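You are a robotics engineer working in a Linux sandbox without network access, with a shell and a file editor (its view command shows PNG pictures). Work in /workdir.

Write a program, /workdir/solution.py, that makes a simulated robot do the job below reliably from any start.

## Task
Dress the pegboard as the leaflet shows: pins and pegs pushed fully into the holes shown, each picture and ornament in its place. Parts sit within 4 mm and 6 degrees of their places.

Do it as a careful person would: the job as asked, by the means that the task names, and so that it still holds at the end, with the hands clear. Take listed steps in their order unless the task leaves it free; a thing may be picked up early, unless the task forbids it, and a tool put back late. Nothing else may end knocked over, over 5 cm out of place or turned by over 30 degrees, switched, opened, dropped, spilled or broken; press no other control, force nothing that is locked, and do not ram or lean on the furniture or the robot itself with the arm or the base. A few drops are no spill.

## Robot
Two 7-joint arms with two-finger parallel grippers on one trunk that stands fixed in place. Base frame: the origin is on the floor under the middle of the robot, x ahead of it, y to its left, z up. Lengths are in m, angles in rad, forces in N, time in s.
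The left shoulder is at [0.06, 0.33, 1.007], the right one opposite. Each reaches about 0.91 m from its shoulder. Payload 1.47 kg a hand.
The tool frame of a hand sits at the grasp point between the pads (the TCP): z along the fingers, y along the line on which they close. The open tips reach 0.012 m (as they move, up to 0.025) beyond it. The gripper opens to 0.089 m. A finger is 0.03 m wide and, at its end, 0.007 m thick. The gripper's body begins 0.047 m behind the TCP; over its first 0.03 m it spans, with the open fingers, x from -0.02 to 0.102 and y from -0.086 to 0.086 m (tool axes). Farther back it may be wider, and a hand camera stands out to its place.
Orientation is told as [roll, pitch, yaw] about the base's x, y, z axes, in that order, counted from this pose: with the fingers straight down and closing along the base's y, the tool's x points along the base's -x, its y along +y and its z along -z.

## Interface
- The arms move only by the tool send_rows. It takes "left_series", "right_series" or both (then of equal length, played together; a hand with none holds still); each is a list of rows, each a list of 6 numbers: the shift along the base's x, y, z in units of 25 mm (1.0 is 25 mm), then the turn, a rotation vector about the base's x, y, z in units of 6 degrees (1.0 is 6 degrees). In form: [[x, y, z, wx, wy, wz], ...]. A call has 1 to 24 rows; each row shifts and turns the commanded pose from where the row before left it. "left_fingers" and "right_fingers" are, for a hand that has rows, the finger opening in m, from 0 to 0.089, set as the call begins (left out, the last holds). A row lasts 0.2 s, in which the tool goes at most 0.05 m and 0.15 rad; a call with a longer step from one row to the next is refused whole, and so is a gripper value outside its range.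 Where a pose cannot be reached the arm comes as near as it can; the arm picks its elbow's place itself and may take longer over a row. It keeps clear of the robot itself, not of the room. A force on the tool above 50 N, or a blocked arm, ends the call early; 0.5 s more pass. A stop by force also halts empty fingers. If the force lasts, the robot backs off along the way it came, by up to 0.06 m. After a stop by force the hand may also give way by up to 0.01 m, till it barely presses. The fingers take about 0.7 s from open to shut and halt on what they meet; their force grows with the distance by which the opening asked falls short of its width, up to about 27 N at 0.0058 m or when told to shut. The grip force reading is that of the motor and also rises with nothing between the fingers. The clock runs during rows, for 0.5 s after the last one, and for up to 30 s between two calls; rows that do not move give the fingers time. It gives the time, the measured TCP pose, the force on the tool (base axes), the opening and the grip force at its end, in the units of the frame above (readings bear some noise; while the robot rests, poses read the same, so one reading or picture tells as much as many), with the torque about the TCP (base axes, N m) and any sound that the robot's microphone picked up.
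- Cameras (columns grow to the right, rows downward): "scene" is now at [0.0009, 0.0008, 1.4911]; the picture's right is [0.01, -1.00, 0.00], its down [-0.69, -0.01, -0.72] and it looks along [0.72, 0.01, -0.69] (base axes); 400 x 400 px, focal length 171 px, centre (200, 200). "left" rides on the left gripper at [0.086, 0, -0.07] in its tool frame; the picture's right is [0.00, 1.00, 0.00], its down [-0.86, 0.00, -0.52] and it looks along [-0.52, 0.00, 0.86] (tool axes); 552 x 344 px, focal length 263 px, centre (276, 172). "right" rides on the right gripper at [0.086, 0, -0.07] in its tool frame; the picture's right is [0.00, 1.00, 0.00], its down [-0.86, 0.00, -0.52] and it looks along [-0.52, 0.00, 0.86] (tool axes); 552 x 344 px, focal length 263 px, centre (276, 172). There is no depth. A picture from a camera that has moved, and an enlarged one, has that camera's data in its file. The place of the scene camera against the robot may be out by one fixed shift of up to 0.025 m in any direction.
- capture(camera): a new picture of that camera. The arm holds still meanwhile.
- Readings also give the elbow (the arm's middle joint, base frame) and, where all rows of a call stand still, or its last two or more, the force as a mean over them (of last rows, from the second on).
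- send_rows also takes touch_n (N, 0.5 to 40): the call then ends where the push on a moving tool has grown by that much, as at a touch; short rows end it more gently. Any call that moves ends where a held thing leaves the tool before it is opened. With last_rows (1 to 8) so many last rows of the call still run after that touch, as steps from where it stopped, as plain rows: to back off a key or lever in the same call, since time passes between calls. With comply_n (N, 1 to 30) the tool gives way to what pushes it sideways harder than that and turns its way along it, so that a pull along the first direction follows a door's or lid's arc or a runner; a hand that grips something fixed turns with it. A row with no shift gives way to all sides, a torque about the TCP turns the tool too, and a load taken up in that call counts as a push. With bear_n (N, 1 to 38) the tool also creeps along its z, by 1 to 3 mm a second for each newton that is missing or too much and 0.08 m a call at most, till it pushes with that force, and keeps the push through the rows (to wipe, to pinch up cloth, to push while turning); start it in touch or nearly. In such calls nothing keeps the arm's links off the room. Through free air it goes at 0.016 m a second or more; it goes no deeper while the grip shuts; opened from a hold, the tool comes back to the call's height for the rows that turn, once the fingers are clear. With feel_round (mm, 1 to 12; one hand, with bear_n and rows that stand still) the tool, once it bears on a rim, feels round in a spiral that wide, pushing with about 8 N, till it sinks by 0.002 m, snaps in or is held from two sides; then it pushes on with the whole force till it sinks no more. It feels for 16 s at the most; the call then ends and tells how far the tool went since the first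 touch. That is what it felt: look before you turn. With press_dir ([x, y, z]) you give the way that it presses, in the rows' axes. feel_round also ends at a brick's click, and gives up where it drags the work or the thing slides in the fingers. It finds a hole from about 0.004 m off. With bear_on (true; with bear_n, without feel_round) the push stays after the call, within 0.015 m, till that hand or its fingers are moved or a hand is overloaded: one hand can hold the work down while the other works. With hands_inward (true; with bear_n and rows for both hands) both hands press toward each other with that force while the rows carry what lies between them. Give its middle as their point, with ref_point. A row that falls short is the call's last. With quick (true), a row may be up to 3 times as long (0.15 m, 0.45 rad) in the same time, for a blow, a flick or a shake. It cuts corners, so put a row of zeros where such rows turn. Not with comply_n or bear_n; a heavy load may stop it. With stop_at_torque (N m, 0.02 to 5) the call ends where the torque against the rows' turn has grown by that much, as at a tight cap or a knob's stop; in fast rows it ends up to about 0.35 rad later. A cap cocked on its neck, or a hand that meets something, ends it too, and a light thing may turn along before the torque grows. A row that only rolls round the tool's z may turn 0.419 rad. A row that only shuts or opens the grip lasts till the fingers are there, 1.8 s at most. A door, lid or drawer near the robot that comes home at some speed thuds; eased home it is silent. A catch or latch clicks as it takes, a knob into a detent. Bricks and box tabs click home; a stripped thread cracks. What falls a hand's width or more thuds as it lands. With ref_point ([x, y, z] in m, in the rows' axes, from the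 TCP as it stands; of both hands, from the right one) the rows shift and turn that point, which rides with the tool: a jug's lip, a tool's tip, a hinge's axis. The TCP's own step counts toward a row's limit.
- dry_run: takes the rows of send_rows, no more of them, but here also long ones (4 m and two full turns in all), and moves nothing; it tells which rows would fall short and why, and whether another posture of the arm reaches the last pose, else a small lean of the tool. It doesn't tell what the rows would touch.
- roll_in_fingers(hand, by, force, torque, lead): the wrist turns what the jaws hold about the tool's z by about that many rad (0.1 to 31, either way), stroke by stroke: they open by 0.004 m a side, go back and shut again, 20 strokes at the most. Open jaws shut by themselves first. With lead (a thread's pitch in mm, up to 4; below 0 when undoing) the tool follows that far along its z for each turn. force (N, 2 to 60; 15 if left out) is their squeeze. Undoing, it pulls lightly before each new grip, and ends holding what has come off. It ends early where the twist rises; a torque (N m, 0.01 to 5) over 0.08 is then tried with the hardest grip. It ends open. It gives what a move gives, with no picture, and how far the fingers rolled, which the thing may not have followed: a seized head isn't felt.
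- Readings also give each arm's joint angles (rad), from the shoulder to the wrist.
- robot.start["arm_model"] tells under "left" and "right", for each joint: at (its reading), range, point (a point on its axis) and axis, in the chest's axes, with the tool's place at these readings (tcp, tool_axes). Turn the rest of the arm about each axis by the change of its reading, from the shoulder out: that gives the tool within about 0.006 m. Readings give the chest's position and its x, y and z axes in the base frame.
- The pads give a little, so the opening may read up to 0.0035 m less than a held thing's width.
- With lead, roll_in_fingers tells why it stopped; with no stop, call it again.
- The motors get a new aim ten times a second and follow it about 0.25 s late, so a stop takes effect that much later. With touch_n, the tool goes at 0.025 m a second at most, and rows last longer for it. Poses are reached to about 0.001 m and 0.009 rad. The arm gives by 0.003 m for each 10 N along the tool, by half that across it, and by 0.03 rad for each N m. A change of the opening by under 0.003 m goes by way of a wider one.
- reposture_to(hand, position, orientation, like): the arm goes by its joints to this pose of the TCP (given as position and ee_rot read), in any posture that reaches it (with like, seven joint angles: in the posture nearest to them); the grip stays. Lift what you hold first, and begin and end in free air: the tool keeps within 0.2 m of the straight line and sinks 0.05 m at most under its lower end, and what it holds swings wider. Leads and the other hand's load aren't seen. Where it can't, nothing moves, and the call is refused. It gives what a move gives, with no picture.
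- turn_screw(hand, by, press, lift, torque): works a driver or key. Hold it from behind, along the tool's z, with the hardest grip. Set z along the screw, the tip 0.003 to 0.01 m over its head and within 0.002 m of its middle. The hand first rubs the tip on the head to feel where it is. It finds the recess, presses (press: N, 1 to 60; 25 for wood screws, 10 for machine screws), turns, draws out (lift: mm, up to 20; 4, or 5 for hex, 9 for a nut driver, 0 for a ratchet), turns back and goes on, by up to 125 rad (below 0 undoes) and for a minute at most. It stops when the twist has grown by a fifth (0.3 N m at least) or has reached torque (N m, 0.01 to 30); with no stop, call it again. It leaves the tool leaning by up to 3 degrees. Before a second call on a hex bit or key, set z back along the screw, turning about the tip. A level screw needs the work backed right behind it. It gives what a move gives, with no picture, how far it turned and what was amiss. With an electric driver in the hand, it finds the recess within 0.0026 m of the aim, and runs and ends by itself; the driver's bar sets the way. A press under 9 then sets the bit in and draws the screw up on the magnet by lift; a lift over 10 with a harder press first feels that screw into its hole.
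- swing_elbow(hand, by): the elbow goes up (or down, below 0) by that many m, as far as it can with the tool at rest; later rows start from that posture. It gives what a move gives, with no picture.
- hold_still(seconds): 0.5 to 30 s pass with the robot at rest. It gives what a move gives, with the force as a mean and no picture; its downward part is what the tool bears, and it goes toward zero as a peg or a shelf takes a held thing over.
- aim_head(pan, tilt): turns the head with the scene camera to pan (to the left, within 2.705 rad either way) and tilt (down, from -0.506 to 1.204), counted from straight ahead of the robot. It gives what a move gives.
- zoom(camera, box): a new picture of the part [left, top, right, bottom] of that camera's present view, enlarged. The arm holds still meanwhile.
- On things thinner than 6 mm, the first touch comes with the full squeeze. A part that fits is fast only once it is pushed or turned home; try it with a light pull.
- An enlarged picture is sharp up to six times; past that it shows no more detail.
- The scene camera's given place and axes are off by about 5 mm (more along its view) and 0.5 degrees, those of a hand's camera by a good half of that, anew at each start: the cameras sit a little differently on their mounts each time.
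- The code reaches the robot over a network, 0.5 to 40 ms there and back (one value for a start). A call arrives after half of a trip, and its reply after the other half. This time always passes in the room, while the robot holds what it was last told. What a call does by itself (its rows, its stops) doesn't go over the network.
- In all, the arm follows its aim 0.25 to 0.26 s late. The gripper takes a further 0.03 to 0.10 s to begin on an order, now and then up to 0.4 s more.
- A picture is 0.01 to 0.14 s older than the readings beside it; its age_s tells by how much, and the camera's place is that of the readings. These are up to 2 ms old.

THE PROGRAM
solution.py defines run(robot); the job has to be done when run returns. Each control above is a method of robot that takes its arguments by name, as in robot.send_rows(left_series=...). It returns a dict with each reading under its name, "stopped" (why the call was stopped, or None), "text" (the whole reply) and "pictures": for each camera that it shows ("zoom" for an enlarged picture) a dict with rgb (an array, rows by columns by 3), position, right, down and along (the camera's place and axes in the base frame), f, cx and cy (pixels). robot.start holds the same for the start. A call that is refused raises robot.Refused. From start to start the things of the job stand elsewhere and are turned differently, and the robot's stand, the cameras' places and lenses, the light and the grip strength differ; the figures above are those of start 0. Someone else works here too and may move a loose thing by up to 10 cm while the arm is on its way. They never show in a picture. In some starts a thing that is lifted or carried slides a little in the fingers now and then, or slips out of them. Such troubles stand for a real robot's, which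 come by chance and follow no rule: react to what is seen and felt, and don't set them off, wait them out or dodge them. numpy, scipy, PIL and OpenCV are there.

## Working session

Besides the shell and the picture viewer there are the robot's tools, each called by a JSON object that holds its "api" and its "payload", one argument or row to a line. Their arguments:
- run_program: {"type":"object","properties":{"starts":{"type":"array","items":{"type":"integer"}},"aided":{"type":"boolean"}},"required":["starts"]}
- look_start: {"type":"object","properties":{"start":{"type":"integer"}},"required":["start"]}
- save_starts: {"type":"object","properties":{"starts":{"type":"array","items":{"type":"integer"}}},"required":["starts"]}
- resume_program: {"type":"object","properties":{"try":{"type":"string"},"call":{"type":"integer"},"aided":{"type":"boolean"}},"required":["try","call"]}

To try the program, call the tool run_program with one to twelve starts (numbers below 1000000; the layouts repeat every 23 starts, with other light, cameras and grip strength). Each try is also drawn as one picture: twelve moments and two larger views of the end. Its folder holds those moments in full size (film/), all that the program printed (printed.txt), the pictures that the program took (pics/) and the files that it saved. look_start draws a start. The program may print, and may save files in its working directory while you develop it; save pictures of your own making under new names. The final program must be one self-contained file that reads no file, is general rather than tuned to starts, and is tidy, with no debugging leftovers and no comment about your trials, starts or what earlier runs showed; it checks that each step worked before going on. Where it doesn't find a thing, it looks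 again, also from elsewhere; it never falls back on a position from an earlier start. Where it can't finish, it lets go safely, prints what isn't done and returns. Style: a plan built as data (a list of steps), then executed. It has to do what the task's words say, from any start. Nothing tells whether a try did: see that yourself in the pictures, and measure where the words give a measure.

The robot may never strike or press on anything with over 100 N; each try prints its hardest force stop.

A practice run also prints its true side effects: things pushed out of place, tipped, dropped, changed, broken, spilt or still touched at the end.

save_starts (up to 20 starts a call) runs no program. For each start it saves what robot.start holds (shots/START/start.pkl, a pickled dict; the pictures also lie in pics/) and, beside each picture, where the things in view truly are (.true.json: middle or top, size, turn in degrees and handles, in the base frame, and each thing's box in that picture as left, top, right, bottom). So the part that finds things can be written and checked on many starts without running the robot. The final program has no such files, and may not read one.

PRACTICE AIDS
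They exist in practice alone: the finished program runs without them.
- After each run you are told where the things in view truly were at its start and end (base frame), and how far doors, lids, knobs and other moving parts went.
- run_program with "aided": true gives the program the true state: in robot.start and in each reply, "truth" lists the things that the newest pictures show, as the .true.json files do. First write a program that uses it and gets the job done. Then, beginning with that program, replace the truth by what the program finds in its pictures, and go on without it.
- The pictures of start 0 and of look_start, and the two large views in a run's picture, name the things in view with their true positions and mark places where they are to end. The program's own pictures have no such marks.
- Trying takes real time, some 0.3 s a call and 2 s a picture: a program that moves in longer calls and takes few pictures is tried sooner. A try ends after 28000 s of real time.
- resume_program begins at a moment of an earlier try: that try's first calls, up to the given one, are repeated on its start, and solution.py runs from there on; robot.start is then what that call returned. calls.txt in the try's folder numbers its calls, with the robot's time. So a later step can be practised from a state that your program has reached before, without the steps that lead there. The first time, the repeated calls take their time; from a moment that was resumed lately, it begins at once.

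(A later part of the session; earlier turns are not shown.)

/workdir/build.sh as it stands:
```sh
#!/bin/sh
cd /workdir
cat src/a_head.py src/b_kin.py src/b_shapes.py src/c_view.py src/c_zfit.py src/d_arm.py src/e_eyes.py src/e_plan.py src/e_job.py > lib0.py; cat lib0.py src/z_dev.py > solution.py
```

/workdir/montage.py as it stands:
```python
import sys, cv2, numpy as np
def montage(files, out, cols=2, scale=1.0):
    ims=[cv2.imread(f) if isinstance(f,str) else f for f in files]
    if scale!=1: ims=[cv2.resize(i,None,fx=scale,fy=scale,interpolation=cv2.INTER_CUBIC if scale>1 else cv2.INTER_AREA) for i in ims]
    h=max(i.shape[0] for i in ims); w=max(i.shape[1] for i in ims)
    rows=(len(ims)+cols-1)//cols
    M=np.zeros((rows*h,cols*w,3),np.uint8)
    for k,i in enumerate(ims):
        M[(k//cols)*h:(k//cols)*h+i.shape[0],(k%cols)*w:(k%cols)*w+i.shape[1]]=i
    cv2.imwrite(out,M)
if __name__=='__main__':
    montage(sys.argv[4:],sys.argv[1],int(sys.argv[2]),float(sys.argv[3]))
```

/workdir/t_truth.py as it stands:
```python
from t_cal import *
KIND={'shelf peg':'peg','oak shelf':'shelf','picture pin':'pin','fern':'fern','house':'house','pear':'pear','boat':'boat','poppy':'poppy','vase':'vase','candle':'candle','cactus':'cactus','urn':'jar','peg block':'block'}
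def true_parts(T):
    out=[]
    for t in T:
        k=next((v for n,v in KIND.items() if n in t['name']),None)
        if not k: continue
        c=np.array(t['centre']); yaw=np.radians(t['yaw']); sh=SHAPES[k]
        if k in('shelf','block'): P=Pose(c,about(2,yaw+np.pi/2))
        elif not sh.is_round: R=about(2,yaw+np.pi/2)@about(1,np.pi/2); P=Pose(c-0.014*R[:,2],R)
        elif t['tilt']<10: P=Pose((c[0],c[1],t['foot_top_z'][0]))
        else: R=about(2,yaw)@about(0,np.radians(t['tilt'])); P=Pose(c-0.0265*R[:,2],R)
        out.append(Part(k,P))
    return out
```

```bash
cd /workdir && cat src/d_arm.py src/e_eyes.py
```

```text
# ---------------------------------------------------------------------------------------------- moving an arm

def cheapest_path(costs, is_clear):
    """Nodes from node 0 to node 1 over edges that are clear, with needless ones left out; or None."""
    for _ in range(150):
        before, path = dijkstra(costs, indices=0, return_predecessors=True)[1], [1]
        while before[path[0]] >= 0:
            path.insert(0, before[path[0]])
        blocked = next((edge for edge in zip(path, path[1:]) if not is_clear(*edge)), None)
        if blocked is None:
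            short = path[:1]
            while short[-1] != 1:
                short.append(next(node for node in reversed(path) if is_clear(short[-1], node)))
            return short if short[0] == 0 else None
        costs[blocked] = np.inf
    return None


class Arm:
    """One arm: its readings, its planning and its moves."""

    def __init__(self, job, side):
        self.job, self.side = job, side
        start = job.robot.start
        self.chain = Chain(start["arm_model"][side], start["chest position"])
        self.outward = np.sign(self.chain.shoulder[1])
        self.load, self.grip, self.width = None, None, None
        self.random = np.random.default_rng(0)

    def reading(self, name):
        return np.array(self.job.reply[f"{self.side}_{name}"], float)

    @property
    def pose(self):
        return Pose(self.reading("position"), from_angles(self.reading("ee_rot")))

    @property
    def q(self):
        return self.reading("joint angles")

    @property
    def opening(self):
        return float(self.reading("grip_width"))

    @property
    def other(self):
        return next(arm for arm in self.job.arms if arm is not self)

    def balls(self):
        """The balls of the hand and of what it holds, in the tool frame."""
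        balls = hand_balls(self.opening)
        if self.load:
            held = self.load.shape.balls
            balls = np.vstack([balls, np.c_[self.grip(held[:, :3]), held[:, 3]]])
        return balls

    def solids(self, q=None):
        """The whole arm, as it stands or in a posture, as obstacles for the other one."""
        centres, radii = self.chain.link_balls((self.q if q is None else q)[None])
        pose = self.pose if q is None else self.chain.pose(q)
        boxes = [(Pose(centre), np.full(3, 0.85 * radius), True) for centre, radius in zip(centres[0], radii)]
        return boxes + [(pose @ Pose((0, 0, -0.12)), np.array([0.045, 0.07, 0.145]), False),
                        (pose @ Pose((0.07, 0, -0.08)), np.array([0.035, 0.02, 0.03]), False)]

    # -- planning

    def link_clearance(self, q, room):
        centres, radii = self.chain.link_balls(q)
        return (room.distance(centres) - radii).min(1)

    def clearance(self, q, room, balls):
        """Least clearance of the links, the hand and its load, for each posture."""
        _, _, tcp, _, axes = self.chain.frames(q)
        centres = np.einsum("nij,bj->nbi", axes, balls[:, :3]) + tcp[:, None]
        return np.minimum((room.distance(centres) - balls[:, 3]).min(1), self.link_clearance(q, room))

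    def strain(self, q):
        """How awkward postures are: near a joint's end or full stretch, with the elbow low or inward."""
        elbow, wrist, _, _, _ = self.chain.frames(q)
        elbow, wrist = elbow - self.chain.shoulder, wrist - self.chain.shoulder
        return (4 * np.maximum(0.5 - self.chain.slack(q), 0) + 2 * np.maximum(1.1 - q[:, 3], 0)
                + 5 * np.maximum(0.15 - elbow[:, 2], 0) + 3 * np.maximum(0.25 - abs(q[:, 1]), 0)
                + 4 * np.maximum(self.outward * (0.6 * wrist[:, 1] - elbow[:, 1]), 0) + 3 * np.maximum(-q[:, 5], 0))

    def postures(self, pose, room, near=None):
        """Clear postures at a pose and their costs, the cheapest first."""
        q = self.chain.postures(pose)
        if len(q):
            q = q[self.link_clearance(q, room) > 0.012]
        if not len(q):
            return q, np.zeros(0)
        cost = self.strain(q) + 0.15 * np.linalg.norm(q - (self.q if near is None else near), axis=1)
        order = np.argsort(cost)
        return q[order], cost[order]

    def posture_for(self, poses, room, near=None):
        """A posture at the first pose from which straight moves reach the others, and its cost; or None."""
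        options, costs = self.postures(poses[0], room, near)
        course = [a.towards(b, share) for a, b in zip(poses, poses[1:]) for share in (0.5, 1.0)]
        for q, cost in list(zip(options, costs))[:24:4]:
            trail = self.chain.follow(q, course) if course else q[None]
            if trail is not None and self.link_clearance(trail, room).min() > 0.012:
                return q, max(cost, self.strain(trail).max())
        return None

    def route(self, goal, room, over_table):
        """Postures to go through so that moves by the joints reach a goal posture clear of everything, or None."""
        ends, balls = np.array([self.q, goal]), self.balls()
        end_gaps, end_places = self.clearance(ends, room, balls), self.chain.frames(ends)[2]
        front = min(end_places[:, 0].min() - 0.015, self.job.table((TABLE_FRONT + 0.06, 0, 0))[0]) if over_table else 0.2

        def allowed(q):
            tcp = self.chain.frames(q)[2]
            away = np.linalg.norm(tcp[:, None] - end_places, axis=2)
            wanted = np.minimum((end_gaps - 0.003 + 0.15 * away).min(1), 0.03)
            return (self.clearance(q, room, balls) > wanted) & (tcp[:, 0] > min(front, end_places[:, 0].min() - 0.015))

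        @functools.cache
        def is_clear(a, b):
            return allowed(np.linspace(nodes[a], nodes[b], int(abs(nodes[b] - nodes[a]).max() / 0.04) + 3)).all()

        nodes = ends
        if is_clear(0, 1):
            return [goal]
        for spread in (0.15, 0.4, 0.9):
            shares = self.random.uniform(-0.1, 1.1, (200, 1)).clip(0, 1)
            noise = self.random.normal(0, spread, (200, 7)) * self.random.uniform(0, 1, (200, 1))
            places = end_places[0] + shares * (end_places[1] - end_places[0])
            places += self.random.uniform((-0.15, -0.06, -0.03), (0.08, 0.06, 0.08 + 0.15 * spread), (200, 3))
            vias = self.chain.drawn_to(ends[0] + shares * (goal - ends[0]) + noise, places)
            nodes = np.vstack([nodes, vias[allowed(vias)]])
            heights = self.chain.frames(nodes)[2][:, 2]
            costs = cdist(nodes, nodes, "sqeuclidean") + 0.3 + 3 * np.maximum(heights - end_places[:, 2].max(), 0)
            if path := cheapest_path(costs, is_clear):
                return nodes[path[1:]]
        return None

    # -- moves

    def send(self, rows, opening=None, **options):
        """Play rows given in metres and radians; return why they were stopped, if they were."""
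        series = (np.array(rows, float) / ([0.025] * 3 + [np.radians(6)] * 3)).tolist()
        for first in range(0, len(series), 24):
            arguments = {f"{self.side}_series": series[first:first + 24], **options}
            if opening is not None:
                arguments[f"{self.side}_fingers"] = float(np.clip(opening, 0, WIDE_OPEN))
            if self.job.call("send_rows", **arguments)["stopped"]:
                break
        return self.job.reply["stopped"]

    def rows_to(self, goal, stride):
        here = self.pose
        change = np.r_[goal.p - here.p, turn_of(goal.R @ here.R.T)]
        count = int(max(np.linalg.norm(change[:3]) / stride, np.linalg.norm(change[3:]) / 0.1)) + 1
        return [change / count] * count

    def move(self, goal, opening=None, stride=0.025, exact=False):
        """Go straight to a pose through free air."""
        for _ in range(3):
            if self.send(self.rows_to(goal, stride) + [np.zeros(6)] * 2, opening):
                raise Setback(f"the {self.side} arm was stopped: {self.job.reply['stopped']}")
            distance, angle = self.pose.gap(goal)
            if distance < (0.0004 if exact else 0.003) and angle < (0.005 if exact else 0.02):
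                return
        if distance > 0.003 or angle > 0.03:
            raise Setback(f"the {self.side} arm falls short of a pose")

    def feel(self, shift, force, stride=0.004):
        """Move slowly until the push grows by `force`; return whether it did."""
        return bool(self.send(self.rows_to(self.pose.shifted(shift), stride), touch_n=force))

    def fingers(self, opening):
        self.send([np.zeros(6)] * 5, opening)
        return self.opening

    def swing(self, goal, depth=0):
        """Go to a posture by the joints, in smaller legs if the robot refuses."""
        start, pose = self.q, self.chain.pose(goal)
        try:
            reply = self.job.call("reposture_to", hand=self.side, position=pose.p.tolist(),
                                  orientation=to_angles(pose.R), like=goal.tolist())
        except self.job.robot.Refused as refusal:
            if depth == 3:
                raise Setback(f"the {self.side} arm cannot change its posture: {refusal}") from None
            self.swing((start + goal) / 2, depth + 1)
            self.swing(goal, depth + 1)
            return
        if reply["stopped"]:
            raise Setback(f"the {self.side} arm was stopped: {reply['stopped']}")

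    def travel(self, goal):
        """Go to a posture by a route that is clear of everything."""
        room = self.job.room(self)
        route = self.route(goal, room, over_table=True) if self.load else None
        if route is None and (route := self.route(goal, room, over_table=False)) is None:
            raise Setback(f"no clear way for the {self.side} arm")
        for posture in route:
            self.swing(posture)

    def go(self, pose):
        """Travel to a pose in the best posture; False if there is none."""
        room = self.job.room(self)
        found = room.clearance([pose], self.balls()).min() > 0.01 and self.posture_for([pose], room)
        if found:
            self.travel(found[0])
        return bool(found)

    def park(self):
        """Get out of the way of the other arm and of the head camera."""
        place = self.chain.shoulder + (0.2, 0.2 * self.outward, 0.1)
        if np.linalg.norm(self.pose.p - place) > 0.02:
            room = self.job.room(self)
            poses = [Pose(place, about(2, yaw) @ FINGERS_DOWN) for yaw in np.arange(8) * np.pi / 4]
            options = [option for pose in poses if (option := self.posture_for([pose], room))]
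            if not options:
                raise Setback(f"the {self.side} arm has no room to wait")
            self.travel(min(options, key=lambda option: option[1])[0])


def looking(eye, target, up):
    """The tool pose that puts a hand's camera at `eye`, aimed at `target`, with the camera side towards `up`."""
    along = unit(np.subtract(target, eye))
    right = unit(np.cross(along, up))
    return Pose(eye, np.c_[right, np.cross(along, right), along]) @ CAMERA_MOUNT.inv


# ---------------------------------------------------------------------------------------------- what the robot knows

class Bench:
    """The robot, the board and the parts, and the looks that keep track of them."""

    def __init__(self, robot):
        self.robot, self.reply = robot, robot.start
        self.arms = [Arm(self, side) for side in HANDS]
        self.mounts = {arm.side: arm.pose.inv @ stated_pose(robot.start["pictures"][arm.side]) for arm in self.arms}
        self.mounts["scene"] = Pose()
        self.wide_views = {camera: View(camera, picture, stated_pose(picture), {camera: Pose()})
                           for camera, picture in robot.start["pictures"].items()}
        self.board, self.parts = None, []

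    def call(self, name, **arguments):
        self.reply = getattr(self.robot, name)(**arguments)
        for arm in self.arms:
            if arm.load:
                arm.load.pose = arm.pose @ arm.grip
                if arm.opening < arm.width - 0.006 or "left the tool" in (self.reply["stopped"] or ""):
                    lost, arm.load = arm.load, None
                    self.parts.remove(lost)
                    raise Setback(f"the {lost.kind} slipped out of the fingers")
        return self.reply

    @property
    def table(self):
        return self.board @ Pose((0, 0, -TABLE_BELOW_TOP_ROW))

    def room(self, arm=None, without=None):
        """What an arm must keep clear of; with no arm, just the things."""
        if self.board is None:
            unknown = [(Pose((1, 0, 0.5)), np.array([0.55, 2, 0.38]), False),
                       (Pose((1, 0, 0.5)), np.array([0.3, 2, 0.62]), False)]
            return Room(unknown + arm.other.solids())
        solids = fixtures(self.board) + [solid for part in self.parts if part is not without
                                         and not (arm and part is arm.load) for solid in part.solids()]
        if not self.parts:
            solids.append((self.table, np.array([0.31, 1.5, 0.1]), False))
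        return Room(solids + (arm.other.solids() if arm else []))

    # -- pictures

    def picture(self, camera, points=None):
        """A picture of a camera's whole view, or enlarged to show some points."""
        arm = next((arm for arm in self.arms if arm.side == camera), None)
        if points is None:
            picture = self.robot.capture(camera=camera)["pictures"][camera]
        else:
            wide = self.wide_views[camera]
            pixels = wide.project(points, arm.pose @ self.mounts[camera] if arm else wide.pose)
            low, high = pixels.min(0), pixels.max(0)
            half = wide.size / 2 * np.clip(((high - low) / wide.size).max(), 1 / 6, 1)
            centre = np.clip((low + high) / 2, half, wide.size - half)
            picture = self.robot.zoom(camera=camera, box=[*map(float, centre - half), *map(float, centre + half)])
            picture = picture["pictures"]["zoom"]
        if arm:
            return View(camera, picture, arm.pose, self.mounts, arm.opening)
        return View(camera, picture, stated_pose(picture), self.mounts)

    def close_ups(self, part, margin):
        """Enlarged pictures of a part from both hands."""
        offsets = margin * np.vstack([np.eye(3), -np.eye(3)])
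        points = (part.pose(part.shape.vertices[::5])[:, None] + offsets).reshape(-1, 3)
        return [self.picture(side, points) for side in HANDS]

    def screens(self, part):
        """What may hide a part from a camera."""
        solids = [solid for other in self.parts if other is not part for solid in other.solids()]
        return Room(fixtures(self.board) + solids + [solid for arm in self.arms
                                                     for solid in finger_solids(arm.pose, arm.opening)])

    def watch(self, arm, point):
        """Bring a free hand to look at a point from its own side."""
        other = Room(arm.other.solids())
        for back, aside, rise, up in itertools.product((0.15, 0.24), (0.27, 0.37), (0.13, 0.22), (Z, -X, X)):
            tool = looking(point + (-back, aside * arm.outward, rise), point - 0.03 * up, up)
            if other.clearance([tool], arm.balls()).min() > 0.06 and (arm.pose.gap(tool)[0] < 0.003 or arm.go(tool)):
                return

    def view_from(self, arm, eye, target, up):
        """A hand camera's picture from a place in the board's frame, or None if it can't get there."""
        if not arm.go(looking(self.board(eye), self.board(target), up)):
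            return None
        self.call("hold_still", seconds=0.5)
        return self.picture(arm.side)

    # -- the first looks

    def find_board(self):
        """Find the board with the head camera, then calibrate all three cameras on its holes."""
        for arm in self.arms:
            arm.park()
        self.call("aim_head", pan=0.0, tilt=0.65)
        self.call("hold_still", seconds=0.5)
        self.wide_views["scene"] = self.picture("scene")
        view = self.picture("scene", np.array([[0.8, -0.4, 0.8], [0.8, 0.55, 1.1]]))
        self.board, _ = search_board(view, [(0.72, 0.95), (-0.25, 0.4), (1.0, 1.1), (-0.08, 0.08)], 0.004)
        sightings = [self.sight_holes(self.picture("scene", self.board([[0, -0.24, -0.25], [0, 0.24, 0.04]])), 0.024)[1]]
        play = 0.04
        for arm in self.arms:
            side = np.array([1, arm.outward, 1])
            for eye, target, up in [((-0.32, 0.08, -0.06), (0, 0.02, -0.08), -Z), ((-0.22, 0.2, -0.06), (0, 0, -0.1), Y),
                                    ((-0.22, 0.04, 0.03), (0, 0.08, -0.07), Z), ((-0.17, 0.1, -0.05), (0, 0.1, -0.1), -Y)]:
                if view := self.view_from(arm, eye * side, target * side, up * side):
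                    seen, sighting = self.sight_holes(view, play)
                    sightings.append(sighting)
                    if play > 0.02:
                        self.board, play = seen, 0.014
            arm.park()
        sightings = [sighting for sighting in sightings if len(sighting[1]) >= 4]
        self.board, mounts, misfit = calibrate(sightings, self.board, self.mounts)
        if len(sightings) < 6 or misfit > 1.5:
            raise Setback("the board's holes do not show clearly")
        self.mounts.update(mounts)

    def sight_holes(self, view, play):
        yaw = turn_of(self.board.R)[2]
        seen, _ = search_board(view, [(c - play, c + play) for c in self.board.p] + [(yaw - 0.04, yaw + 0.04)], 0.002)
        return seen, (view, *measure_holes(view, seen, 0.005))

    def survey(self):
        """Find all loose parts anew."""
        for arm in self.arms:
            arm.park()
        self.call("hold_still", seconds=0.5)
        views = [self.picture("scene", self.table([(x, y + dy, z) for x, z in ((-0.33, 0), (0, 0.055))
                                                   for dy in (-0.17, 0.17)])) for y in (-0.48, -0.16, 0.16, 0.48)]
        for arm in self.arms:
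            arm.fingers(WIDE_OPEN)
            for y in arm.outward * np.array([0.14, 0.42]):
                views.append(self.view_from(arm, (-0.1, y, 0.07), (-0.185, y, -TABLE_BELOW_TOP_ROW), X))
            arm.park()
        survey = Survey([view for view in views if view], self.table)
        for part in self.parts:
            if part.step or any(part is arm.load for arm in self.arms):
                survey.add(part)
        for anyhow in (False, True):
            for kind in SHAPES:
                while sum(part.kind == kind for part in survey.known) < STOCK[kind]:
                    part = survey.find(kind, fixtures(self.board), anyhow)
                    if part is None:
                        break
                    survey.add(part)
        self.parts = survey.known
```

```bash
cd /workdir && cat src/e_plan.py src/z_dev.py
```

```text
# ---------------------------------------------------------------------------------------------- planning the moves

# For each action, a part's offsets from its place (board axes): where it is looked at, and where feeling begins.
WAYS_IN = {
    "push in": [(-0.05, 0, 0), (-0.025, 0, 0)],
    "hang": [(-0.055, 0, 0.008), (-0.03, 0, 0.008)],
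    "lay on": [(-0.03, 0, 0.025), (-0.002, 0, 0.011)],
    "stand": [(-0.02, 0, 0.03), (0, 0, 0.004)],
}
HOVER, LIFT = 0.06, 0.06
SAG = 0.05  # the angle by which the pegs' play in their holes lets a shelf tip forward
# Offsets by which a part is taken off the table: straight up, or first out from under something.
WAYS_UP = [[(0, 0, LIFT)], [(0, 0, 0.006), (-0.04, 0, 0.006), (-0.075, 0, 0.012), (-0.075, 0, LIFT)]]
Reach = namedtuple("Reach", "arm grasp pose opening q cost way", defaults=[()])  # an arm at a part with this pose


def backed(tool, distance=HOVER):
    return tool @ Pose((0, 0, -distance))


def hand_gap(room, tools, opening):
    """By how much a hand keeps more than the least allowed distance from things."""
    gaps = room.clearance(tools, hand_balls(min(opening, WIDE_OPEN)))
    return min(gaps[:, :PAD_BALLS].min() - 0.0005, gaps[:, PAD_BALLS:].min() - 0.003)


def gap_between_hands(first, second):
    """The clearance of two hands that open and draw back from two grasps on one part."""
    clouds = []
    for grasp in (first, second):
        balls = np.vstack([hand_balls(grasp.width + play) for play in (0, 0.01)])
        clouds.append(np.vstack([np.c_[backed(grasp.pose, back)(balls[:, :3]), balls[:, 3]] for back in (0, 0.02)]))
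    a, b = clouds
    return (np.linalg.norm(a[:, None, :3] - b[:, :3], axis=2) - a[:, None, 3] - b[:, 3]).min()


class Planner(Bench):
    """Chooses hands, grasps and postures."""

    def place_of(self, step):
        if step.action == "push in":
            return self.board @ Pose((HOLE_DEPTH, step.y, step.z), about(1, -np.pi / 2))
        if step.action == "hang":
            return self.board @ Pose(np.array([-0.009, step.y, step.z - 0.008]) - SHAPES[step.kind].ring)
        height = SHELF_THICKNESS / 2 if step.action == "lay on" else SHELF_THICKNESS
        return self.board @ Pose((0.012, step.y, step.z), about(1, -SAG)) @ Pose((-0.04, 0, height))

    def loose(self, kind):
        return [part for part in self.parts if part.kind == kind and not part.step]

    def reach(self, arm, grasp, poses, course, room, near=None):
        """The best way for an arm to have a grasp on a part at one of some poses and go `course(tool)`, or None."""
        options = []
        for pose in poses:
            tool = pose @ grasp.pose
            if np.linalg.norm(tool.p - arm.chain.shoulder) > 0.93 or hand_gap(room, course(tool), grasp.width) < 0:
                continue
            stations = [backed(tool, back) for back in (0, 0.012, 0.03, HOVER)]
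            gaps = {play: hand_gap(room, stations, grasp.width + 2 * play) for play in (0.0025, 0.005, 0.009)}
            play = max(gaps, key=lambda play: min(gaps[play], play - 0.001))
            if gaps[play] >= 0 and len(costs := arm.postures(tool, room, near)[1]):
                tightness = 250 * max(0.006 - min(gaps[play], play), 0)
                options.append((costs[0] + tightness, tightness, pose, grasp.width + 2 * play))
        for _, tightness, pose, opening in sorted(options, key=lambda option: option[0])[:5]:
            if found := arm.posture_for(course(pose @ grasp.pose), room, near):
                return Reach(arm, grasp, pose, opening, found[0], found[1] + tightness)
        return None

    def plan_pick(self, arm, part, grasp):
        room = self.room(without=part)
        at_rest = room.clearance([part.pose], part.shape.balls)[0]
        free = at_rest > -part.shape.balls[:, 3]
        for way in WAYS_UP:
            way = np.array(way) @ self.board.R.T
            passed = np.vstack([np.linspace(a, b, 5) for a, b in zip([0 * Z, *way], way)])
            gaps = room.clearance([part.pose.shifted(offset) for offset in passed], part.shape.balls).min(0)
            if (gaps > np.minimum(at_rest - 0.003, 0))[free].all():
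                pick = self.reach(arm, grasp, [part.pose @ twin for twin in part.shape.twins],
                                  lambda tool: [backed(tool), tool, *map(tool.shifted, way)], room)
                if pick:
                    return pick._replace(way=way, cost=pick.cost + 0.5 * (len(way) > 1))
        return None

    def plan_fit(self, arm, part, grasp, step, near=None):
        def course(tool):
            return [tool.shifted(self.board.R @ offset) for offset in WAYS_IN[step.action]] + [tool, backed(tool)]

        poses = [self.place_of(step) @ twin for twin in part.shape.twins if twin.R[2, 2] > 0]
        return self.reach(arm, grasp, poses, course, self.room(without=part), near)

    def can_fit(self, step, part):
        """The first reach, by the ease of its grasp, that fits a part in a step's place; or None."""
        fits = (self.plan_fit(arm, part, grasp, step) for grasp in sorted(part.shape.grasps, key=lambda g: g.cost)
                for arm in self.arms)
        return next(filter(None, fits), None)

    def plan_press(self, arm, part):
        """A reach that has the shut fingertips on the head of a pin or peg, or None."""
        press = grasp((0, 0, part.shape.vertices[:, 2].max() / MM), -Z, X, 0, 0, 0)
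        return self.reach(arm, press, [part.pose @ twin for twin in part.shape.twins[:16]],
                          lambda tool: [backed(tool), tool], self.room(without=part))

    def plan_put(self, arm, part, grasp, pose):
        return self.reach(arm, grasp, [pose @ twin for twin in part.shape.twins],
                          lambda tool: [tool.shifted(LIFT * Z), tool, backed(tool)], self.room(without=part))

    def plan_direct(self, step, parts):
        """The cheapest (part, pick) after which the same hand can do the step, or None."""
        best = (np.inf, None)
        for grasp in sorted(SHAPES[step.kind].grasps, key=lambda grasp: grasp.cost):
            for arm in self.arms:
                if grasp.cost + 1 > best[0]:
                    return best[1]
                picks = [(part, pick) for part in parts if (pick := self.plan_pick(arm, part, grasp))]
                if picks:
                    part, pick = min(picks, key=lambda pair: pair[1].cost)
                    fit = self.plan_fit(arm, part, grasp, step)
                    if fit and grasp.cost + pick.cost + fit.cost < best[0]:
                        best = grasp.cost + pick.cost + fit.cost, (part, pick)
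        return best[1]

    def picks(self, parts):
        """All (part, pick), the cheapest first."""
        found = [(part, pick) for part in parts for arm in self.arms for grasp in part.shape.grasps
                 if (pick := self.plan_pick(arm, part, grasp))]
        return sorted(found, key=lambda pair: pair[1].cost + pair[1].grasp.cost)

    def plan_handover(self, giver, part, held, step):
        """The giver's and the taker's reach at a meeting after which the taker can do the step, or None."""
        taker, room, options = giver.other, self.room(without=part), []
        for grasp in part.shape.grasps:
            turned = [grasp._replace(pose=twin @ grasp.pose) for twin in part.shape.twins]
            gaps = [(gap, other) for other in turned if (gap := gap_between_hands(held, other)) > 0.003]
            if gaps and (fit := self.plan_fit(taker, part, grasp, step)):
                options += [(grasp.cost + fit.cost + 100 * max(0.015 - gap, 0), other) for gap, other in gaps]
        place = self.table((-0.17, np.clip(-self.board.p[1], -0.4, 0.4), 0.15))
        turnings = [about(2, yaw) @ cube for cube in Rotation.create_group("O").as_matrix() for yaw in (-0.5, 0, 0.5)]
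        meetings = [Pose(place + rise * Z, R) @ Pose(-part.shape.middle) for R in turnings for rise in (0, 0.06)]
        gives = [give for pose in meetings
                 if (give := self.reach(giver, held, [pose], lambda tool: [tool, backed(tool)], room))]
        best = (np.inf, None)
        for cost, grasp in sorted(options, key=lambda option: option[0])[:6]:
            for give in gives:
                effort = cost + give.cost + 8 * (give.pose.p[2] - place[2]) + 1 - (give.pose.R @ part.pose.R.T)[2, 2]
                take = effort < best[0] and self.reach(taker, grasp, [give.pose], lambda tool: [backed(tool), tool], room)
                if take and effort + take.cost < best[0]:
                    if min(taker.link_clearance(take.q[None], Room(giver.solids(give.q))),
                           giver.link_clearance(give.q[None], Room(taker.solids(take.q)))) > 0.03:
                        best = effort + take.cost, (give._replace(opening=held.width + 0.01),
                                                    take._replace(opening=grasp.width + 0.01))
        return best[1]

    def plan_fetch(self, step, parts):
        """A (part, pick) after which one hand or both can do the step, or None."""
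        if not self.can_fit(step, parts[0]):
            return None
        return self.plan_direct(step, parts) or next(
            ((part, pick) for part, pick in self.picks(parts)[:4]
             if self.plan_handover(pick.arm, part, pick.grasp, step)), None)

    def would_serve(self, step, moves):
        """Whether the step could be done if some parts lay at other poses."""
        real = {part: part.pose for part in moves}
        for part, pose in moves.items():
            part.pose = pose
        plan = self.plan_fetch(step, self.loose(step.kind))
        for part, pose in real.items():
            part.pose = pose
        return plan is not None

    def free_spots(self, part, step, way):
        """Poses on the table with room round them, the handiest for a step first."""
        room = Room(fixtures(self.board)[1:] + [solid for other in self.parts if other is not part
                                                for solid in other.solids()])
        yaws = [0] if way.turns == 1 else np.arange(4) * np.pi / 2 if part.shape.is_round else [0]
        poses = [self.table @ Pose((x, y, 0), about(2, yaw)) @ way.pose for x in (-0.24, -0.2, -0.16, -0.12)
                 for y in np.arange(-0.48, 0.49, 0.03) for yaw in yaws]
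        gaps = room.clearance(poses, part.shape.balls).min(1)
        handy = self.place_of(next(own for own in [step, *PLAN] if own.kind == part.kind)).p[1] / 2
        ranked = sorted(((min(gap, 0.04) - 0.1 * abs(pose.p[1] - handy), pose) for gap, pose in zip(gaps, poses)
                         if gap > 0.008), key=lambda pair: -pair[0])
        return [pose for _, pose in ranked]

    def plan_put_aside(self, arm, part, grasp, step):
        """A reach that sets the held part down anywhere, if it can be as such parts usually stand; or None."""
        puts = (self.plan_put(arm, part, grasp, pose) for way in part.shape.rests
                for pose in self.free_spots(part, step, way)[:40])
        return next(filter(None, puts), None)

    def plan_move(self, step, part, other_moves):
        """A (part, pick, put) after which, together with other moves, the step can be done; or None."""
        picks = [pick for _, pick in self.picks([part])[:8]]
        way = max(part.shape.rests, key=lambda way: way.pose.R[2] @ part.pose.R[2])
        for pose in self.free_spots(part, step, way)[:24] if picks else []:
            puts = ((pick, self.plan_put(pick.arm, part, pick.grasp, pose)) for pick in picks)
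            pick, put = next((pair for pair in puts if pair[1]), (None, None))
            if put and self.would_serve(step, {**other_moves, part: pose}):
                return part, pick, put
        return None

    def plan_shift(self, step, parts):
        """A move of one of a step's parts to where it can be used from, or None."""
        moves = (self.plan_move(step, part, {}) for part in parts)
        return next(filter(None, moves), None) if self.can_fit(step, parts[0]) else None

    def plan_clearing(self, step, parts):
        """A move of another loose part that is in a step's way, or None."""
        spots = [part.middle for part in parts] if self.can_fit(step, parts[0]) else [self.place_of(step).p]
        others = [other for other in self.parts if not other.step and other.shape.grasps and other not in parts]
        gone = {}
        for other in sorted(others, key=lambda other: Room(other.solids()).distance(np.array(spots)).min())[:5]:
            gone[other] = other.pose.shifted(-Z)
            if self.would_serve(step, gone):
                return self.plan_move(step, other, gone)
        return None

    def plan_drag(self, step, parts):
        """A (part, reach, shift) that slides a flat part, by fingertips on top, to where it can be gripped."""
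        parts = [part for part in parts if not part.shape.is_round and self.can_fit(step, part)]
        shifts = [self.board.R @ (x, y, 0) for x in (0, -0.03, -0.05, -0.07, -0.09, 0.03) for y in (0, 0.03, -0.03)]
        for shift, part in itertools.product(sorted(shifts, key=np.linalg.norm)[1:], parts):
            room = self.room(without=part)
            rim = part.pose(np.vstack([np.linspace(face, np.roll(face, 1, 0), 20) for face in part.shape.faces]))
            rim = rim.reshape(-1, 3) * (1, 1, 0) + (self.table.p[2] + 0.004) * Z
            swept = rim + np.linspace(0.2, 1, 6)[:, None, None] * shift
            if (room.distance(swept).min() < 0.001 or self.board.inv(swept)[..., 0].min() < TABLE_FRONT
                    or not self.would_serve(step, {part: part.pose.shifted(1.2 * shift)})):
                continue
            top = part.pose.p * (1, 1, 0) + part.pose(part.shape.vertices)[:, 2].max() * Z
            spread = 0.07 if part.kind == "shelf" else 0.0
            for lean, arm, side in itertools.product((0.3, 0.55, 0.8), self.arms, (1, -1)):
                axes = self.board.R @ about(1, -lean) @ FINGERS_DOWN @ about(2, np.pi * (side > 0))
                tool = Pose(top - axes @ (-0.015 * side, 0, tip_depth(spread)), axes)
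                press = Grasp(part.pose.inv @ tool, spread, 0)
                if reach := self.reach(arm, press, [part.pose], lambda tool: [backed(tool), tool, tool.shifted(shift)],
                                       room):
                    return part, reach, 1.2 * shift
        return None


import pickle, traceback, time as _time
np.set_printoptions(precision=1, suppress=True, linewidth=200)
ONLY = None
NAMES = {'peg': 'shelf peg', 'shelf': 'oak shelf', 'pin': 'picture pin', 'jar': 'urn'}
class Dev(Job):
    def __init__(self, robot):
        self.log = []; self.out = open('notes.txt', 'w'); self.truth = []; self.n = 0; self.last = 0
        outer = self
        class Spy:
            def __getattr__(s, name):
                a = getattr(robot, name)
                if not callable(a) or name == 'Refused': return a
                def f(**k):
                    r = a(**k); outer.n += 1
                    if name in ('capture', 'zoom'): outer.truth = (r.get('truth') or []) + (outer.truth if outer.last == outer.n - 1 else []); outer.last = outer.n
                    if r.get('stopped'): 'as much as was asked' in r['stopped'] or outer.say('  stop', name, r['stopped'][:110], r['left_position'], r['right_position'])
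                    if 'ound' in r['text'] or 'hear' in r['text']: outer.say('  sound', [l for l in r['text'].split('\n') if 'ound' in l or 'hear' in l][0][:150])
                    return r
                return f
        super().__init__(Spy())
    def say(self, *a): print(f"[{self.n} {self.reply['clock']:.0f}s]", *a, file=self.out, flush=True)
    def picture(self, camera, points=None):
        v = super().picture(camera, points)
        arm = next((a for a in self.arms if a.side == camera), None)
        self.log.append(dict(n=self.n, cam=camera, jpg=cv2.imencode('.png', v.rgb)[1], f=v.f, centre=v.centre, carrier=(v.carrier.p, v.carrier.R), opening=arm.opening if arm else None,
                             truth=self.truth, parts=[(p.kind, p.pose.p, p.pose.R, bool(p.step), bool(arm and p is arm.load)) for p in self.parts]))
        return v
    def true(self, part):
        c = [t for t in self.truth if NAMES.get(part.kind, part.kind) in t['name']]
        if not c: return 'no truth'
        t = min(c, key=lambda t: np.linalg.norm(t['centre'] - part.middle))
        return f"true-believed {(t['centre'] - part.middle) * 1000} yaw {t['yaw']} tilt {t['tilt']}"
    def note(self, what, *a):
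        if what in ('plan', 'shift', 'drag', 'fit', 'meet', 'back'):
            s = a[0]
            self.say(what.upper() if what in ('plan', 'shift', 'drag', 'back') else '  ' + what, s.kind, round(s.y, 3), round(s.z, 3), *[f"| {p.arm.side} cost {p.grasp.cost:.1f}+{p.cost:.1f} open {p.opening*1000:.0f} z{(p.pose @ p.grasp.pose).R[:, 2]} x{(p.pose @ p.grasp.pose).R[:, 0]}" for p in a[1:]])
        elif what in ('pick', 'placed'):
            part, pose, share = a; new = Part(part.kind, pose)
            self.say(' ', what, part.kind, (new.middle - (self.place_of(part.step)(part.shape.middle) if part.step else part.middle)) * 1000, 'share', share and round(share, 2), self.true(new))
        elif what == 'grip':
            old, new, share = a; part = next(x.load for x in self.arms if x.load); m = part.shape.middle
            self.say('  grip', (new(m) - old(m)) * 1000, np.degrees(turn_of(new.R @ old.R.T)), share and round(share, 2), self.true(Part(part.kind, next(x.pose for x in self.arms if x.load) @ new)))
        elif what == 'SETBACK': self.say(what, *a); print(what, *a)
        elif a and isinstance(a[0], Arm):
            arm = a[0]; self.say(' ', what, 'off', (arm.load.pose.p - self.place_of(self.step).p) * 1000 if arm.load else '', 'F', arm.reading('wrist_force'), 'w', round(arm.opening * 1000, 1))
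        else: self.say(' ', what, *[round(x * 1000, 1) if isinstance(x, float) else x for x in a])
    def do(self, step, *a):
        self.step = step
        return super().do(step, *a)
    def save(self):
        pickle.dump(dict(log=self.log, board=(self.board.p, self.board.R), mounts={k: (m.p, m.R) for k, m in self.mounts.items()}), open('log.pkl', 'wb'))

def run(robot):
    j = Dev(robot)
    try:
        j.find_board(); j.survey()
        j.say(Counter(p.kind for p in j.parts))
        for _, stage in itertools.groupby(PLAN, key=lambda step: step.stage):
            j.work(list(stage))
        j.say('REVIEW'); j.review()
        print('not done:', [s.kind for s in PLAN if not j.is_done(s, 1.3)])
        for a in j.arms: a.park()
        j.picture('scene', j.board([[0, -0.24, -0.25], [0, 0.24, 0.04]]))
    except Exception:
        j.say(traceback.format_exc()); print(traceback.format_exc()[-600:])
    finally:
        j.save()
```

```bash
cd /workdir && cat src/e_job.py; ./build.sh; cat show.sh; cat t_log.py
```

```text
# ---------------------------------------------------------------------------------------------- doing the steps

# For each action: the kind that bears the part, how far the part may be found shifted and turned from its
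# place, and the offsets up to which it is left as it is (all along the board's axes).
Check = namedtuple("Check", "support shifts turns limits")
CHECKS = {
    "push in": Check(None, (0.014, 0.002, 0.002), (0, 0.06, 0.06), (0.0015, 0.003, 0.003)),
    "hang": Check("pin", (0.012, 0.006, 0.006), (0.12, 0.08, 0), (0.0025, 0.0022, 0.0022)),
    "lay on": Check("peg", (0.01, 0.008, 0.005), (0.05, 0.05, 0.08), (0.0018, 0.002, 0.002)),
    "stand": Check("shelf", (0.012, 0.012, 0.003), (0, 0, 0), (0.0018, 0.0018, 0.003)),
}
AIMS = np.array([(0, 0, 0)] * 3 + [(0, 0, 1), (0, 1, 0), (0, 0, -1), (0, -1, 0)]) * 0.001
NOTABLE_SLIDE, SEEN = 0.005, 0.4


class Job(Planner):
    """Makes the moves for each step and checks them."""

    # -- taking and leaving

    def hover(self, reach, tool):
        reach.arm.fingers(reach.opening)
        reach.arm.travel(reach.q)
        reach.arm.move(backed(tool))

    def locate(self, arm, part):
        """Measure a part on the table from a hand that hovers over it."""
        pose, share = fit_edges(part.shape, part.pose, [self.picture(arm.side)],
                                on_table(part.shape, part.pose, 0.005), self.room(without=part))
        self.note("pick", part, pose, share)
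        if share < SEEN:
            raise Setback(f"the {part.kind} is not where it was")
        part.pose = pose

    def grip(self, arm, part, grasp):
        """Go in from hovering and close the fingers on a part."""
        tool = part.pose @ grasp.pose
        arm.move(backed(tool, 0.03), exact=True)
        if arm.feel(tool.p - arm.pose.p, 5):
            raise Setback(f"the hand met something on its way to the {part.kind}")
        arm.move(tool, exact=True)
        width = arm.fingers(0)
        self.note("width", width, grasp.width)
        if not -0.0045 < width - grasp.width < 0.002:
            arm.fingers(grasp.width + 0.008)
            raise Setback(f"the fingers did not close on the {part.kind}")
        grip = arm.pose.inv @ part.pose
        arm.load, arm.grip, arm.width = part, grip.shifted(-grip(grasp.pose.p)[1] * Y), width

    def pick(self, part, reach):
        arm = reach.arm
        arm.other.park()
        part.pose = reach.pose
        self.hover(reach, part.pose @ reach.grasp.pose)
        self.locate(arm, part)
        self.grip(arm, part, reach.grasp)
        for pose in map(arm.pose.shifted, reach.way):
            arm.move(pose, stride=0.012)

    def measure_grip(self, arm):
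        """Look with both hands at how the part sits in the fingers; return how far it has slid."""
        part, axes, room = arm.load, arm.pose.R.T, self.screens(arm.load)
        pad, ways = arm.pose((0, 0, tip_depth(arm.width) - 0.008)), freedom(0.01 * axes[[0, 2]], [0.16 * axes[1]])
        pose, share = fit_edges(part.shape, part.pose, self.close_ups(part, 0.015), ways, room)
        self.note("grip", arm.pose.inv @ part.pose, arm.pose.inv @ pose, share)
        if share < 0.55 or part.miss(pose) > NOTABLE_SLIDE:
            views = self.close_ups(part, 0.04)
            guesses = [Pose(pad + slide * axes[2], turn(pivot * axes[1])) @ part.pose.shifted(-pad)
                       for pivot in np.arange(-1.5, 1.6, 0.25) for slide in (0, 0.012)]
            pose, share = max((fit_edges(part.shape, guess, views, ways, room) for guess in [pose, *guesses]),
                              key=lambda fit: fit[1] - min(20 * part.miss(fit[0]), 0.08))
            self.note("grip", arm.pose.inv @ part.pose, arm.pose.inv @ pose, share)
        if share < SEEN:
            return 0
        slid, part.pose, arm.grip = part.miss(pose), pose, arm.pose.inv @ pose
        return slid

    def bring(self, arm, pose, **options):
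        """Move the held part straight to a pose."""
        arm.move(pose @ arm.grip.inv, **options)

    def let_go(self, arm, opening):
        arm.load = None
        arm.fingers(opening)
        arm.move(backed(arm.pose), stride=0.012)

    def put_down(self, step, put=None):
        """Set the held part down on the table, as planned or on any free spot."""
        for _ in range(4):
            arm, grasp = self.holder()
            part = arm.load
            put = put or self.plan_put_aside(arm, part, grasp, step)
            if put is None:
                break
            arm.other.park()
            arm.travel(put.q)
            self.watch(arm.other, put.pose(part.shape.middle) + LIFT / 2 * Z)
            if self.measure_grip(arm) < NOTABLE_SLIDE:
                self.bring(arm, put.pose.shifted(0.012 * Z), stride=0.012)
                arm.feel(-0.016 * Z, 2.5, 0.002)
                self.let_go(arm, put.opening)
                part.pose = put.pose
                return
            put = None
        raise Setback(f"the {part.kind} cannot be set down")

    def hand_over(self, give, take):
        giver, taker, part = give.arm, take.arm, give.arm.load
        taker.park()
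        giver.travel(give.q)
        giver.move(give.pose @ give.grasp.pose)
        self.hover(take, part.pose @ take.grasp.pose)
        if self.measure_grip(giver) > NOTABLE_SLIDE:
            return
        self.grip(taker, part, take.grasp)
        self.let_go(giver, give.opening)
        giver.park()

    def drag(self, part, reach, shift):
        arm = reach.arm
        arm.other.park()
        self.hover(reach._replace(opening=reach.grasp.width), part.pose @ reach.grasp.pose)
        self.locate(arm, part)
        arm.move((part.pose @ reach.grasp.pose).shifted(0.008 * Z), stride=0.012)
        arm.feel(-0.016 * Z, 3, 0.002)
        arm.send(arm.rows_to(arm.pose.shifted(shift), 0.006), bear_n=8, press_dir=[0, 0, -1])
        self.note("dragged", arm)
        arm.move(backed(arm.pose))
        self.survey()

    def holder(self):
        """The arm that holds a part, and its grasp as it is now."""
        return next(((arm, Grasp(arm.grip.inv, arm.width, 0)) for arm in self.arms if arm.load), (None, None))

    def fetch(self, step, may_wait):
        """Get a part for a step into a hand; one that can't be used from where it lies waits or is moved first."""
        for _ in range(4):
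            parts = self.loose(step.kind)
            if not parts:
                raise Setback(f"no {step.kind} is in sight")
            if plan := self.plan_fetch(step, parts):
                self.note("plan", step, plan[1])
                self.pick(*plan)
                return True
            if may_wait:
                return False
            if plan := self.plan_shift(step, parts) or self.plan_clearing(step, parts):
                self.note("shift", step._replace(kind=plan[0].kind), plan[1])
                self.pick(*plan[:2])
                self.put_down(step, plan[2])
            elif plan := self.plan_drag(step, parts):
                self.note("drag", step, plan[1])
                self.drag(*plan)
            else:
                break
        raise Setback(f"no way to take a {step.kind} to its place")

    # -- the four actions; each begins a little short of the part's place and tells whether it felt right

    def offset(self, part, step):
        """How far a part is from a step's place, along the board's axes."""
        return (part.middle - self.place_of(step)(part.shape.middle)) @ self.board.R

    def push_in(self, arm, step):
        entered = not arm.feel(self.board.R @ (0.011, 0, 0), 5, 0.002) or self.offset(arm.load, step)[0] > -0.018
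        self.note("entered", arm)
        if entered:
            arm.feel(self.board.R @ (0.004 - self.offset(arm.load, step)[0], 0, 0), 12)
            self.note("pushed", arm)
            self.measure_grip(arm)
        return self.offset(arm.load, step)[0] > -0.012

    def hang(self, arm, step):
        arm.feel(self.board.R @ (0.034, 0, 0), 3, 0.003)
        self.note("threaded", arm)
        if self.offset(arm.load, step)[0] < -0.003:
            return False
        arm.feel(-0.009 * Z - self.board.R @ (0.0005, 0, 0), 2, 0.0015)
        self.note("lowered", arm)
        return True

    def lay_on(self, arm, step):
        arm.feel(-0.015 * Z, 2.5, 0.0015)
        self.note("lowered", arm)
        if self.offset(arm.load, step)[2] > 0.003:
            return False
        arm.feel(self.board.R @ (0.007, 0, 0), 5, 0.001)
        self.note("pushed", arm)
        return True

    def stand(self, arm, step):
        touched = arm.feel(-0.009 * Z, 2, 0.001)
        self.note("lowered", arm)
        return touched

    # -- one step

    def carry(self, step):
        """Take the held part to the front of its place, by way of the other hand if need be."""
        for _ in range(4):
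            arm, grasp = self.holder()
            part = arm.load
            if part.kind == "peg" and grasp.pose.p[2] < part.shape.middle[2]:
                arm.grip = arm.grip @ part.shape.twins[16]
                arm, grasp = self.holder()
            if fit := self.plan_fit(arm, part, grasp, step):
                if np.linalg.norm(arm.q - fit.q) > 1:
                    arm.other.park()
                arm.travel(fit.q)
                return fit
            if not (meeting := self.plan_handover(arm, part, grasp, step)):
                break
            self.note("meet", step, *meeting)
            self.hand_over(*meeting)
        raise Setback(f"the {step.kind} cannot be fitted as it is held")

    def fit_in(self, step):
        """Do a step's action with the held part, measuring anew and repeating until it feels right."""
        for aim in AIMS:
            fit = self.carry(step)
            self.note("fit", step, fit)
            arm, part = fit.arm, fit.arm.load
            first, second = [fit.pose.shifted(self.board.R @ (offset + aim)) for offset in WAYS_IN[step.action]]
            self.bring(arm, first)
            self.watch(arm.other, fit.pose(part.shape.middle) - 0.02 * X)
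            if self.measure_grip(arm) < NOTABLE_SLIDE:
                self.bring(arm, second, exact=True, stride=0.012)
                tool = arm.pose
                if getattr(self, step.action.replace(" ", "_"))(arm, step):
                    part.step = step
                    self.let_go(arm, fit.opening)
                    part.pose = self.place_of(step)
                    return part
                arm.move(tool, stride=0.008)
                arm.move(tool.shifted(first.p - second.p), stride=0.012)
        raise Setback(f"the {step.kind} does not go into its place")

    def press_home(self, part):
        """Push on the head of a pin or peg with the shut fingertips."""
        presses = [press for arm in self.arms if (press := self.plan_press(arm, part))]
        if not presses:
            raise Setback(f"no way to press the {part.kind} home")
        press = min(presses, key=lambda press: press.cost)
        arm, tool = press.arm, press.pose @ press.grasp.pose
        arm.other.park()
        self.hover(press._replace(opening=0), tool)
        arm.move(backed(tool, 0.005))
        arm.feel(self.board.R @ (HOLE_DEPTH, 0, 0), 15)
        self.note("pressed", arm)
        arm.move(backed(arm.pose), WIDE_OPEN / 2, stride=0.012)
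        self.watch(arm.other, part.middle)
        part.pose = self.place_of(part.step)

    def take_back(self, part):
        """Grip a part that is not quite in its place and draw it back the way it came."""
        step = part.step
        if not (fit := self.can_fit(step, part)):
            raise Setback(f"no way to set the {part.kind} right")
        self.note("back", step, fit)
        arm, part.pose = fit.arm, part.pose @ self.place_of(step).inv @ fit.pose
        arm.other.park()
        self.hover(fit, part.pose @ fit.grasp.pose)
        self.grip(arm, part, fit.grasp)
        part.step, (first, second) = None, np.array(WAYS_IN[step.action]) @ self.board.R.T
        for pose in map(arm.pose.shifted, (second * Z, second, first)):
            arm.move(pose, stride=0.006)

    def inspect(self, part):
        """Measure a placed part with both hands' cameras; one that is not there is forgotten."""
        check, axes = CHECKS[part.step.action], self.board.R.T
        ways = freedom(np.diag(check.shifts) @ axes, np.diag(check.turns) @ axes)
        pose, share = fit_edges(part.shape, part.pose, self.close_ups(part, 0.015), ways[ways.any(1)], self.screens(part))
        self.note("placed", part, pose, share)
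        if share < SEEN:
            self.parts.remove(part)
            raise Setback(f"the {part.kind} is not in its place")
        part.pose = pose

    def part_at(self, step):
        return next((part for part in self.parts if part.step is step), None)

    def is_done(self, step, slack=1):
        part = self.part_at(step)
        return bool(part and (abs(self.offset(part, step)) < slack * np.array(CHECKS[step.action].limits)).all()
                    and part.pose.gap(self.place_of(step))[1] < 0.09)

    def do(self, step, may_wait):
        part = self.part_at(step)
        if part and step.action == "push in":
            self.press_home(part)
        else:
            if part:
                self.take_back(part)
            elif not self.fetch(step, may_wait):
                return
            part = self.fit_in(step)
        self.inspect(part)

    def regroup(self, step):
        """Draw back from whatever the hands are near, set down what they hold, and look at the table again."""
        for arm in self.arms:
            if self.room(arm).clearance([arm.pose], arm.balls()).min() < 0.015:
                arm.move(backed(arm.pose, 0.04), stride=0.012)
        if self.holder()[0]:
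            self.put_down(step)
        self.survey()

    def work(self, steps):
        """Do the steps of one stage, coming back to those that had to wait or went wrong."""
        for attempt in range(6):
            for step in steps:
                if self.is_done(step, 1 if attempt < 3 else 1.3) or not all(map(self.part_at, supports(step))):
                    continue
                if step.action == "lay on" and any(step in supports(part.step) for part in self.parts if part.step):
                    continue
                try:
                    self.do(step, may_wait=attempt == 0)
                except Setback as setback:
                    self.note("SETBACK", setback)
                    self.regroup(step)

    def review(self):
        """Measure all placed parts again, with a hand looking from each side."""
        for side in (1, -1):
            for arm in self.arms:
                arm.park()
            for arm in self.arms:
                self.watch(arm, self.board((-0.12, 0.11 * side, -0.14)))
            for part in [part for part in self.parts if part.step and (part.step.y >= 0) == (side > 0)]:
                try:
                    self.inspect(part)
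                except Setback as setback:
                    self.note("SETBACK", setback)


def supports(step):
    """The steps whose parts bear the part of a step."""
    return [other for other in PLAN if other.kind == CHECKS[step.action].support
            and abs(other.y - step.y) < 0.07 and abs(other.z - step.z) < 0.02]


#!/bin/sh
# show.sh RUN FROM TO : notes between two call numbers, compact
awk -v a=$2 -v b=$3 '{n=substr($1,2)+0} n>=a && n<=b' runs/$1/notes.txt | grep -v " width " | sed 's/true-believed/t-b/; s/  */ /g; s/\[ /[/g; s/ \]/]/g; s/\. / /g; s/array//g' | cut -c1-${4:-170}
from t_truth import *
from montage import montage
import glob
def loadrun(run):
    D=pickle.load(open(f'runs/{run}/log.pkl','rb')); mounts={k:Pose(*m) for k,m in D['mounts'].items()}; b=Pose(*D['board']); out=[]
    for l in D['log']:
        pic=dict(rgb=cv2.imdecode(l['jpg'],1),f=l['f'],cx=l['centre'][0]+0.5,cy=l['centre'][1]+0.5)
        v=View(l['cam'],pic,Pose(*l['carrier']),mounts,l['opening']); v.n=l['n']; v.truth=l['truth']; v.opening=l['opening']
        v.parts=[Part(k,Pose(p,R),s) for k,p,R,s,h in l['parts']]; v.held=next((p for p,q in zip(v.parts,l['parts']) if q[4]),None); out.append(v)
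    return out,b
def overlay(v,b,parts=None,colour=(0,0,255),im=None):
    im=np.ascontiguousarray(v.rgb[:,:,::-1]) if im is None else im
    for p in parts if parts is not None else v.parts:
        if not v.inside(v.project(p.middle),-100) or v.pose.inv(p.middle)[2]<0.02: continue
        room=Room(fixtures(b)+[s for o in v.parts if np.linalg.norm(o.middle-p.middle)>0.012 for s in o.solids()])
        pts,n=outline(p.shape,p.pose,v,room)
        for q in v.project(pts): cv2.circle(im,(int(round(q[0])),int(round(q[1]))),1,colour,-1)
    cv2.putText(im,str(v.n),(3,15),0,0.5,(255,255,0)); return im
if __name__=='__main__':
    V,b=loadrun(sys.argv[1]); ns=list(map(int,sys.argv[4:]))
    if not ns: print([(v.n,v.camera) for v in V])
    else: montage([overlay(v,b) for v in V if v.n in ns],'v/a.png',int(sys.argv[2]),float(sys.argv[3]))
```

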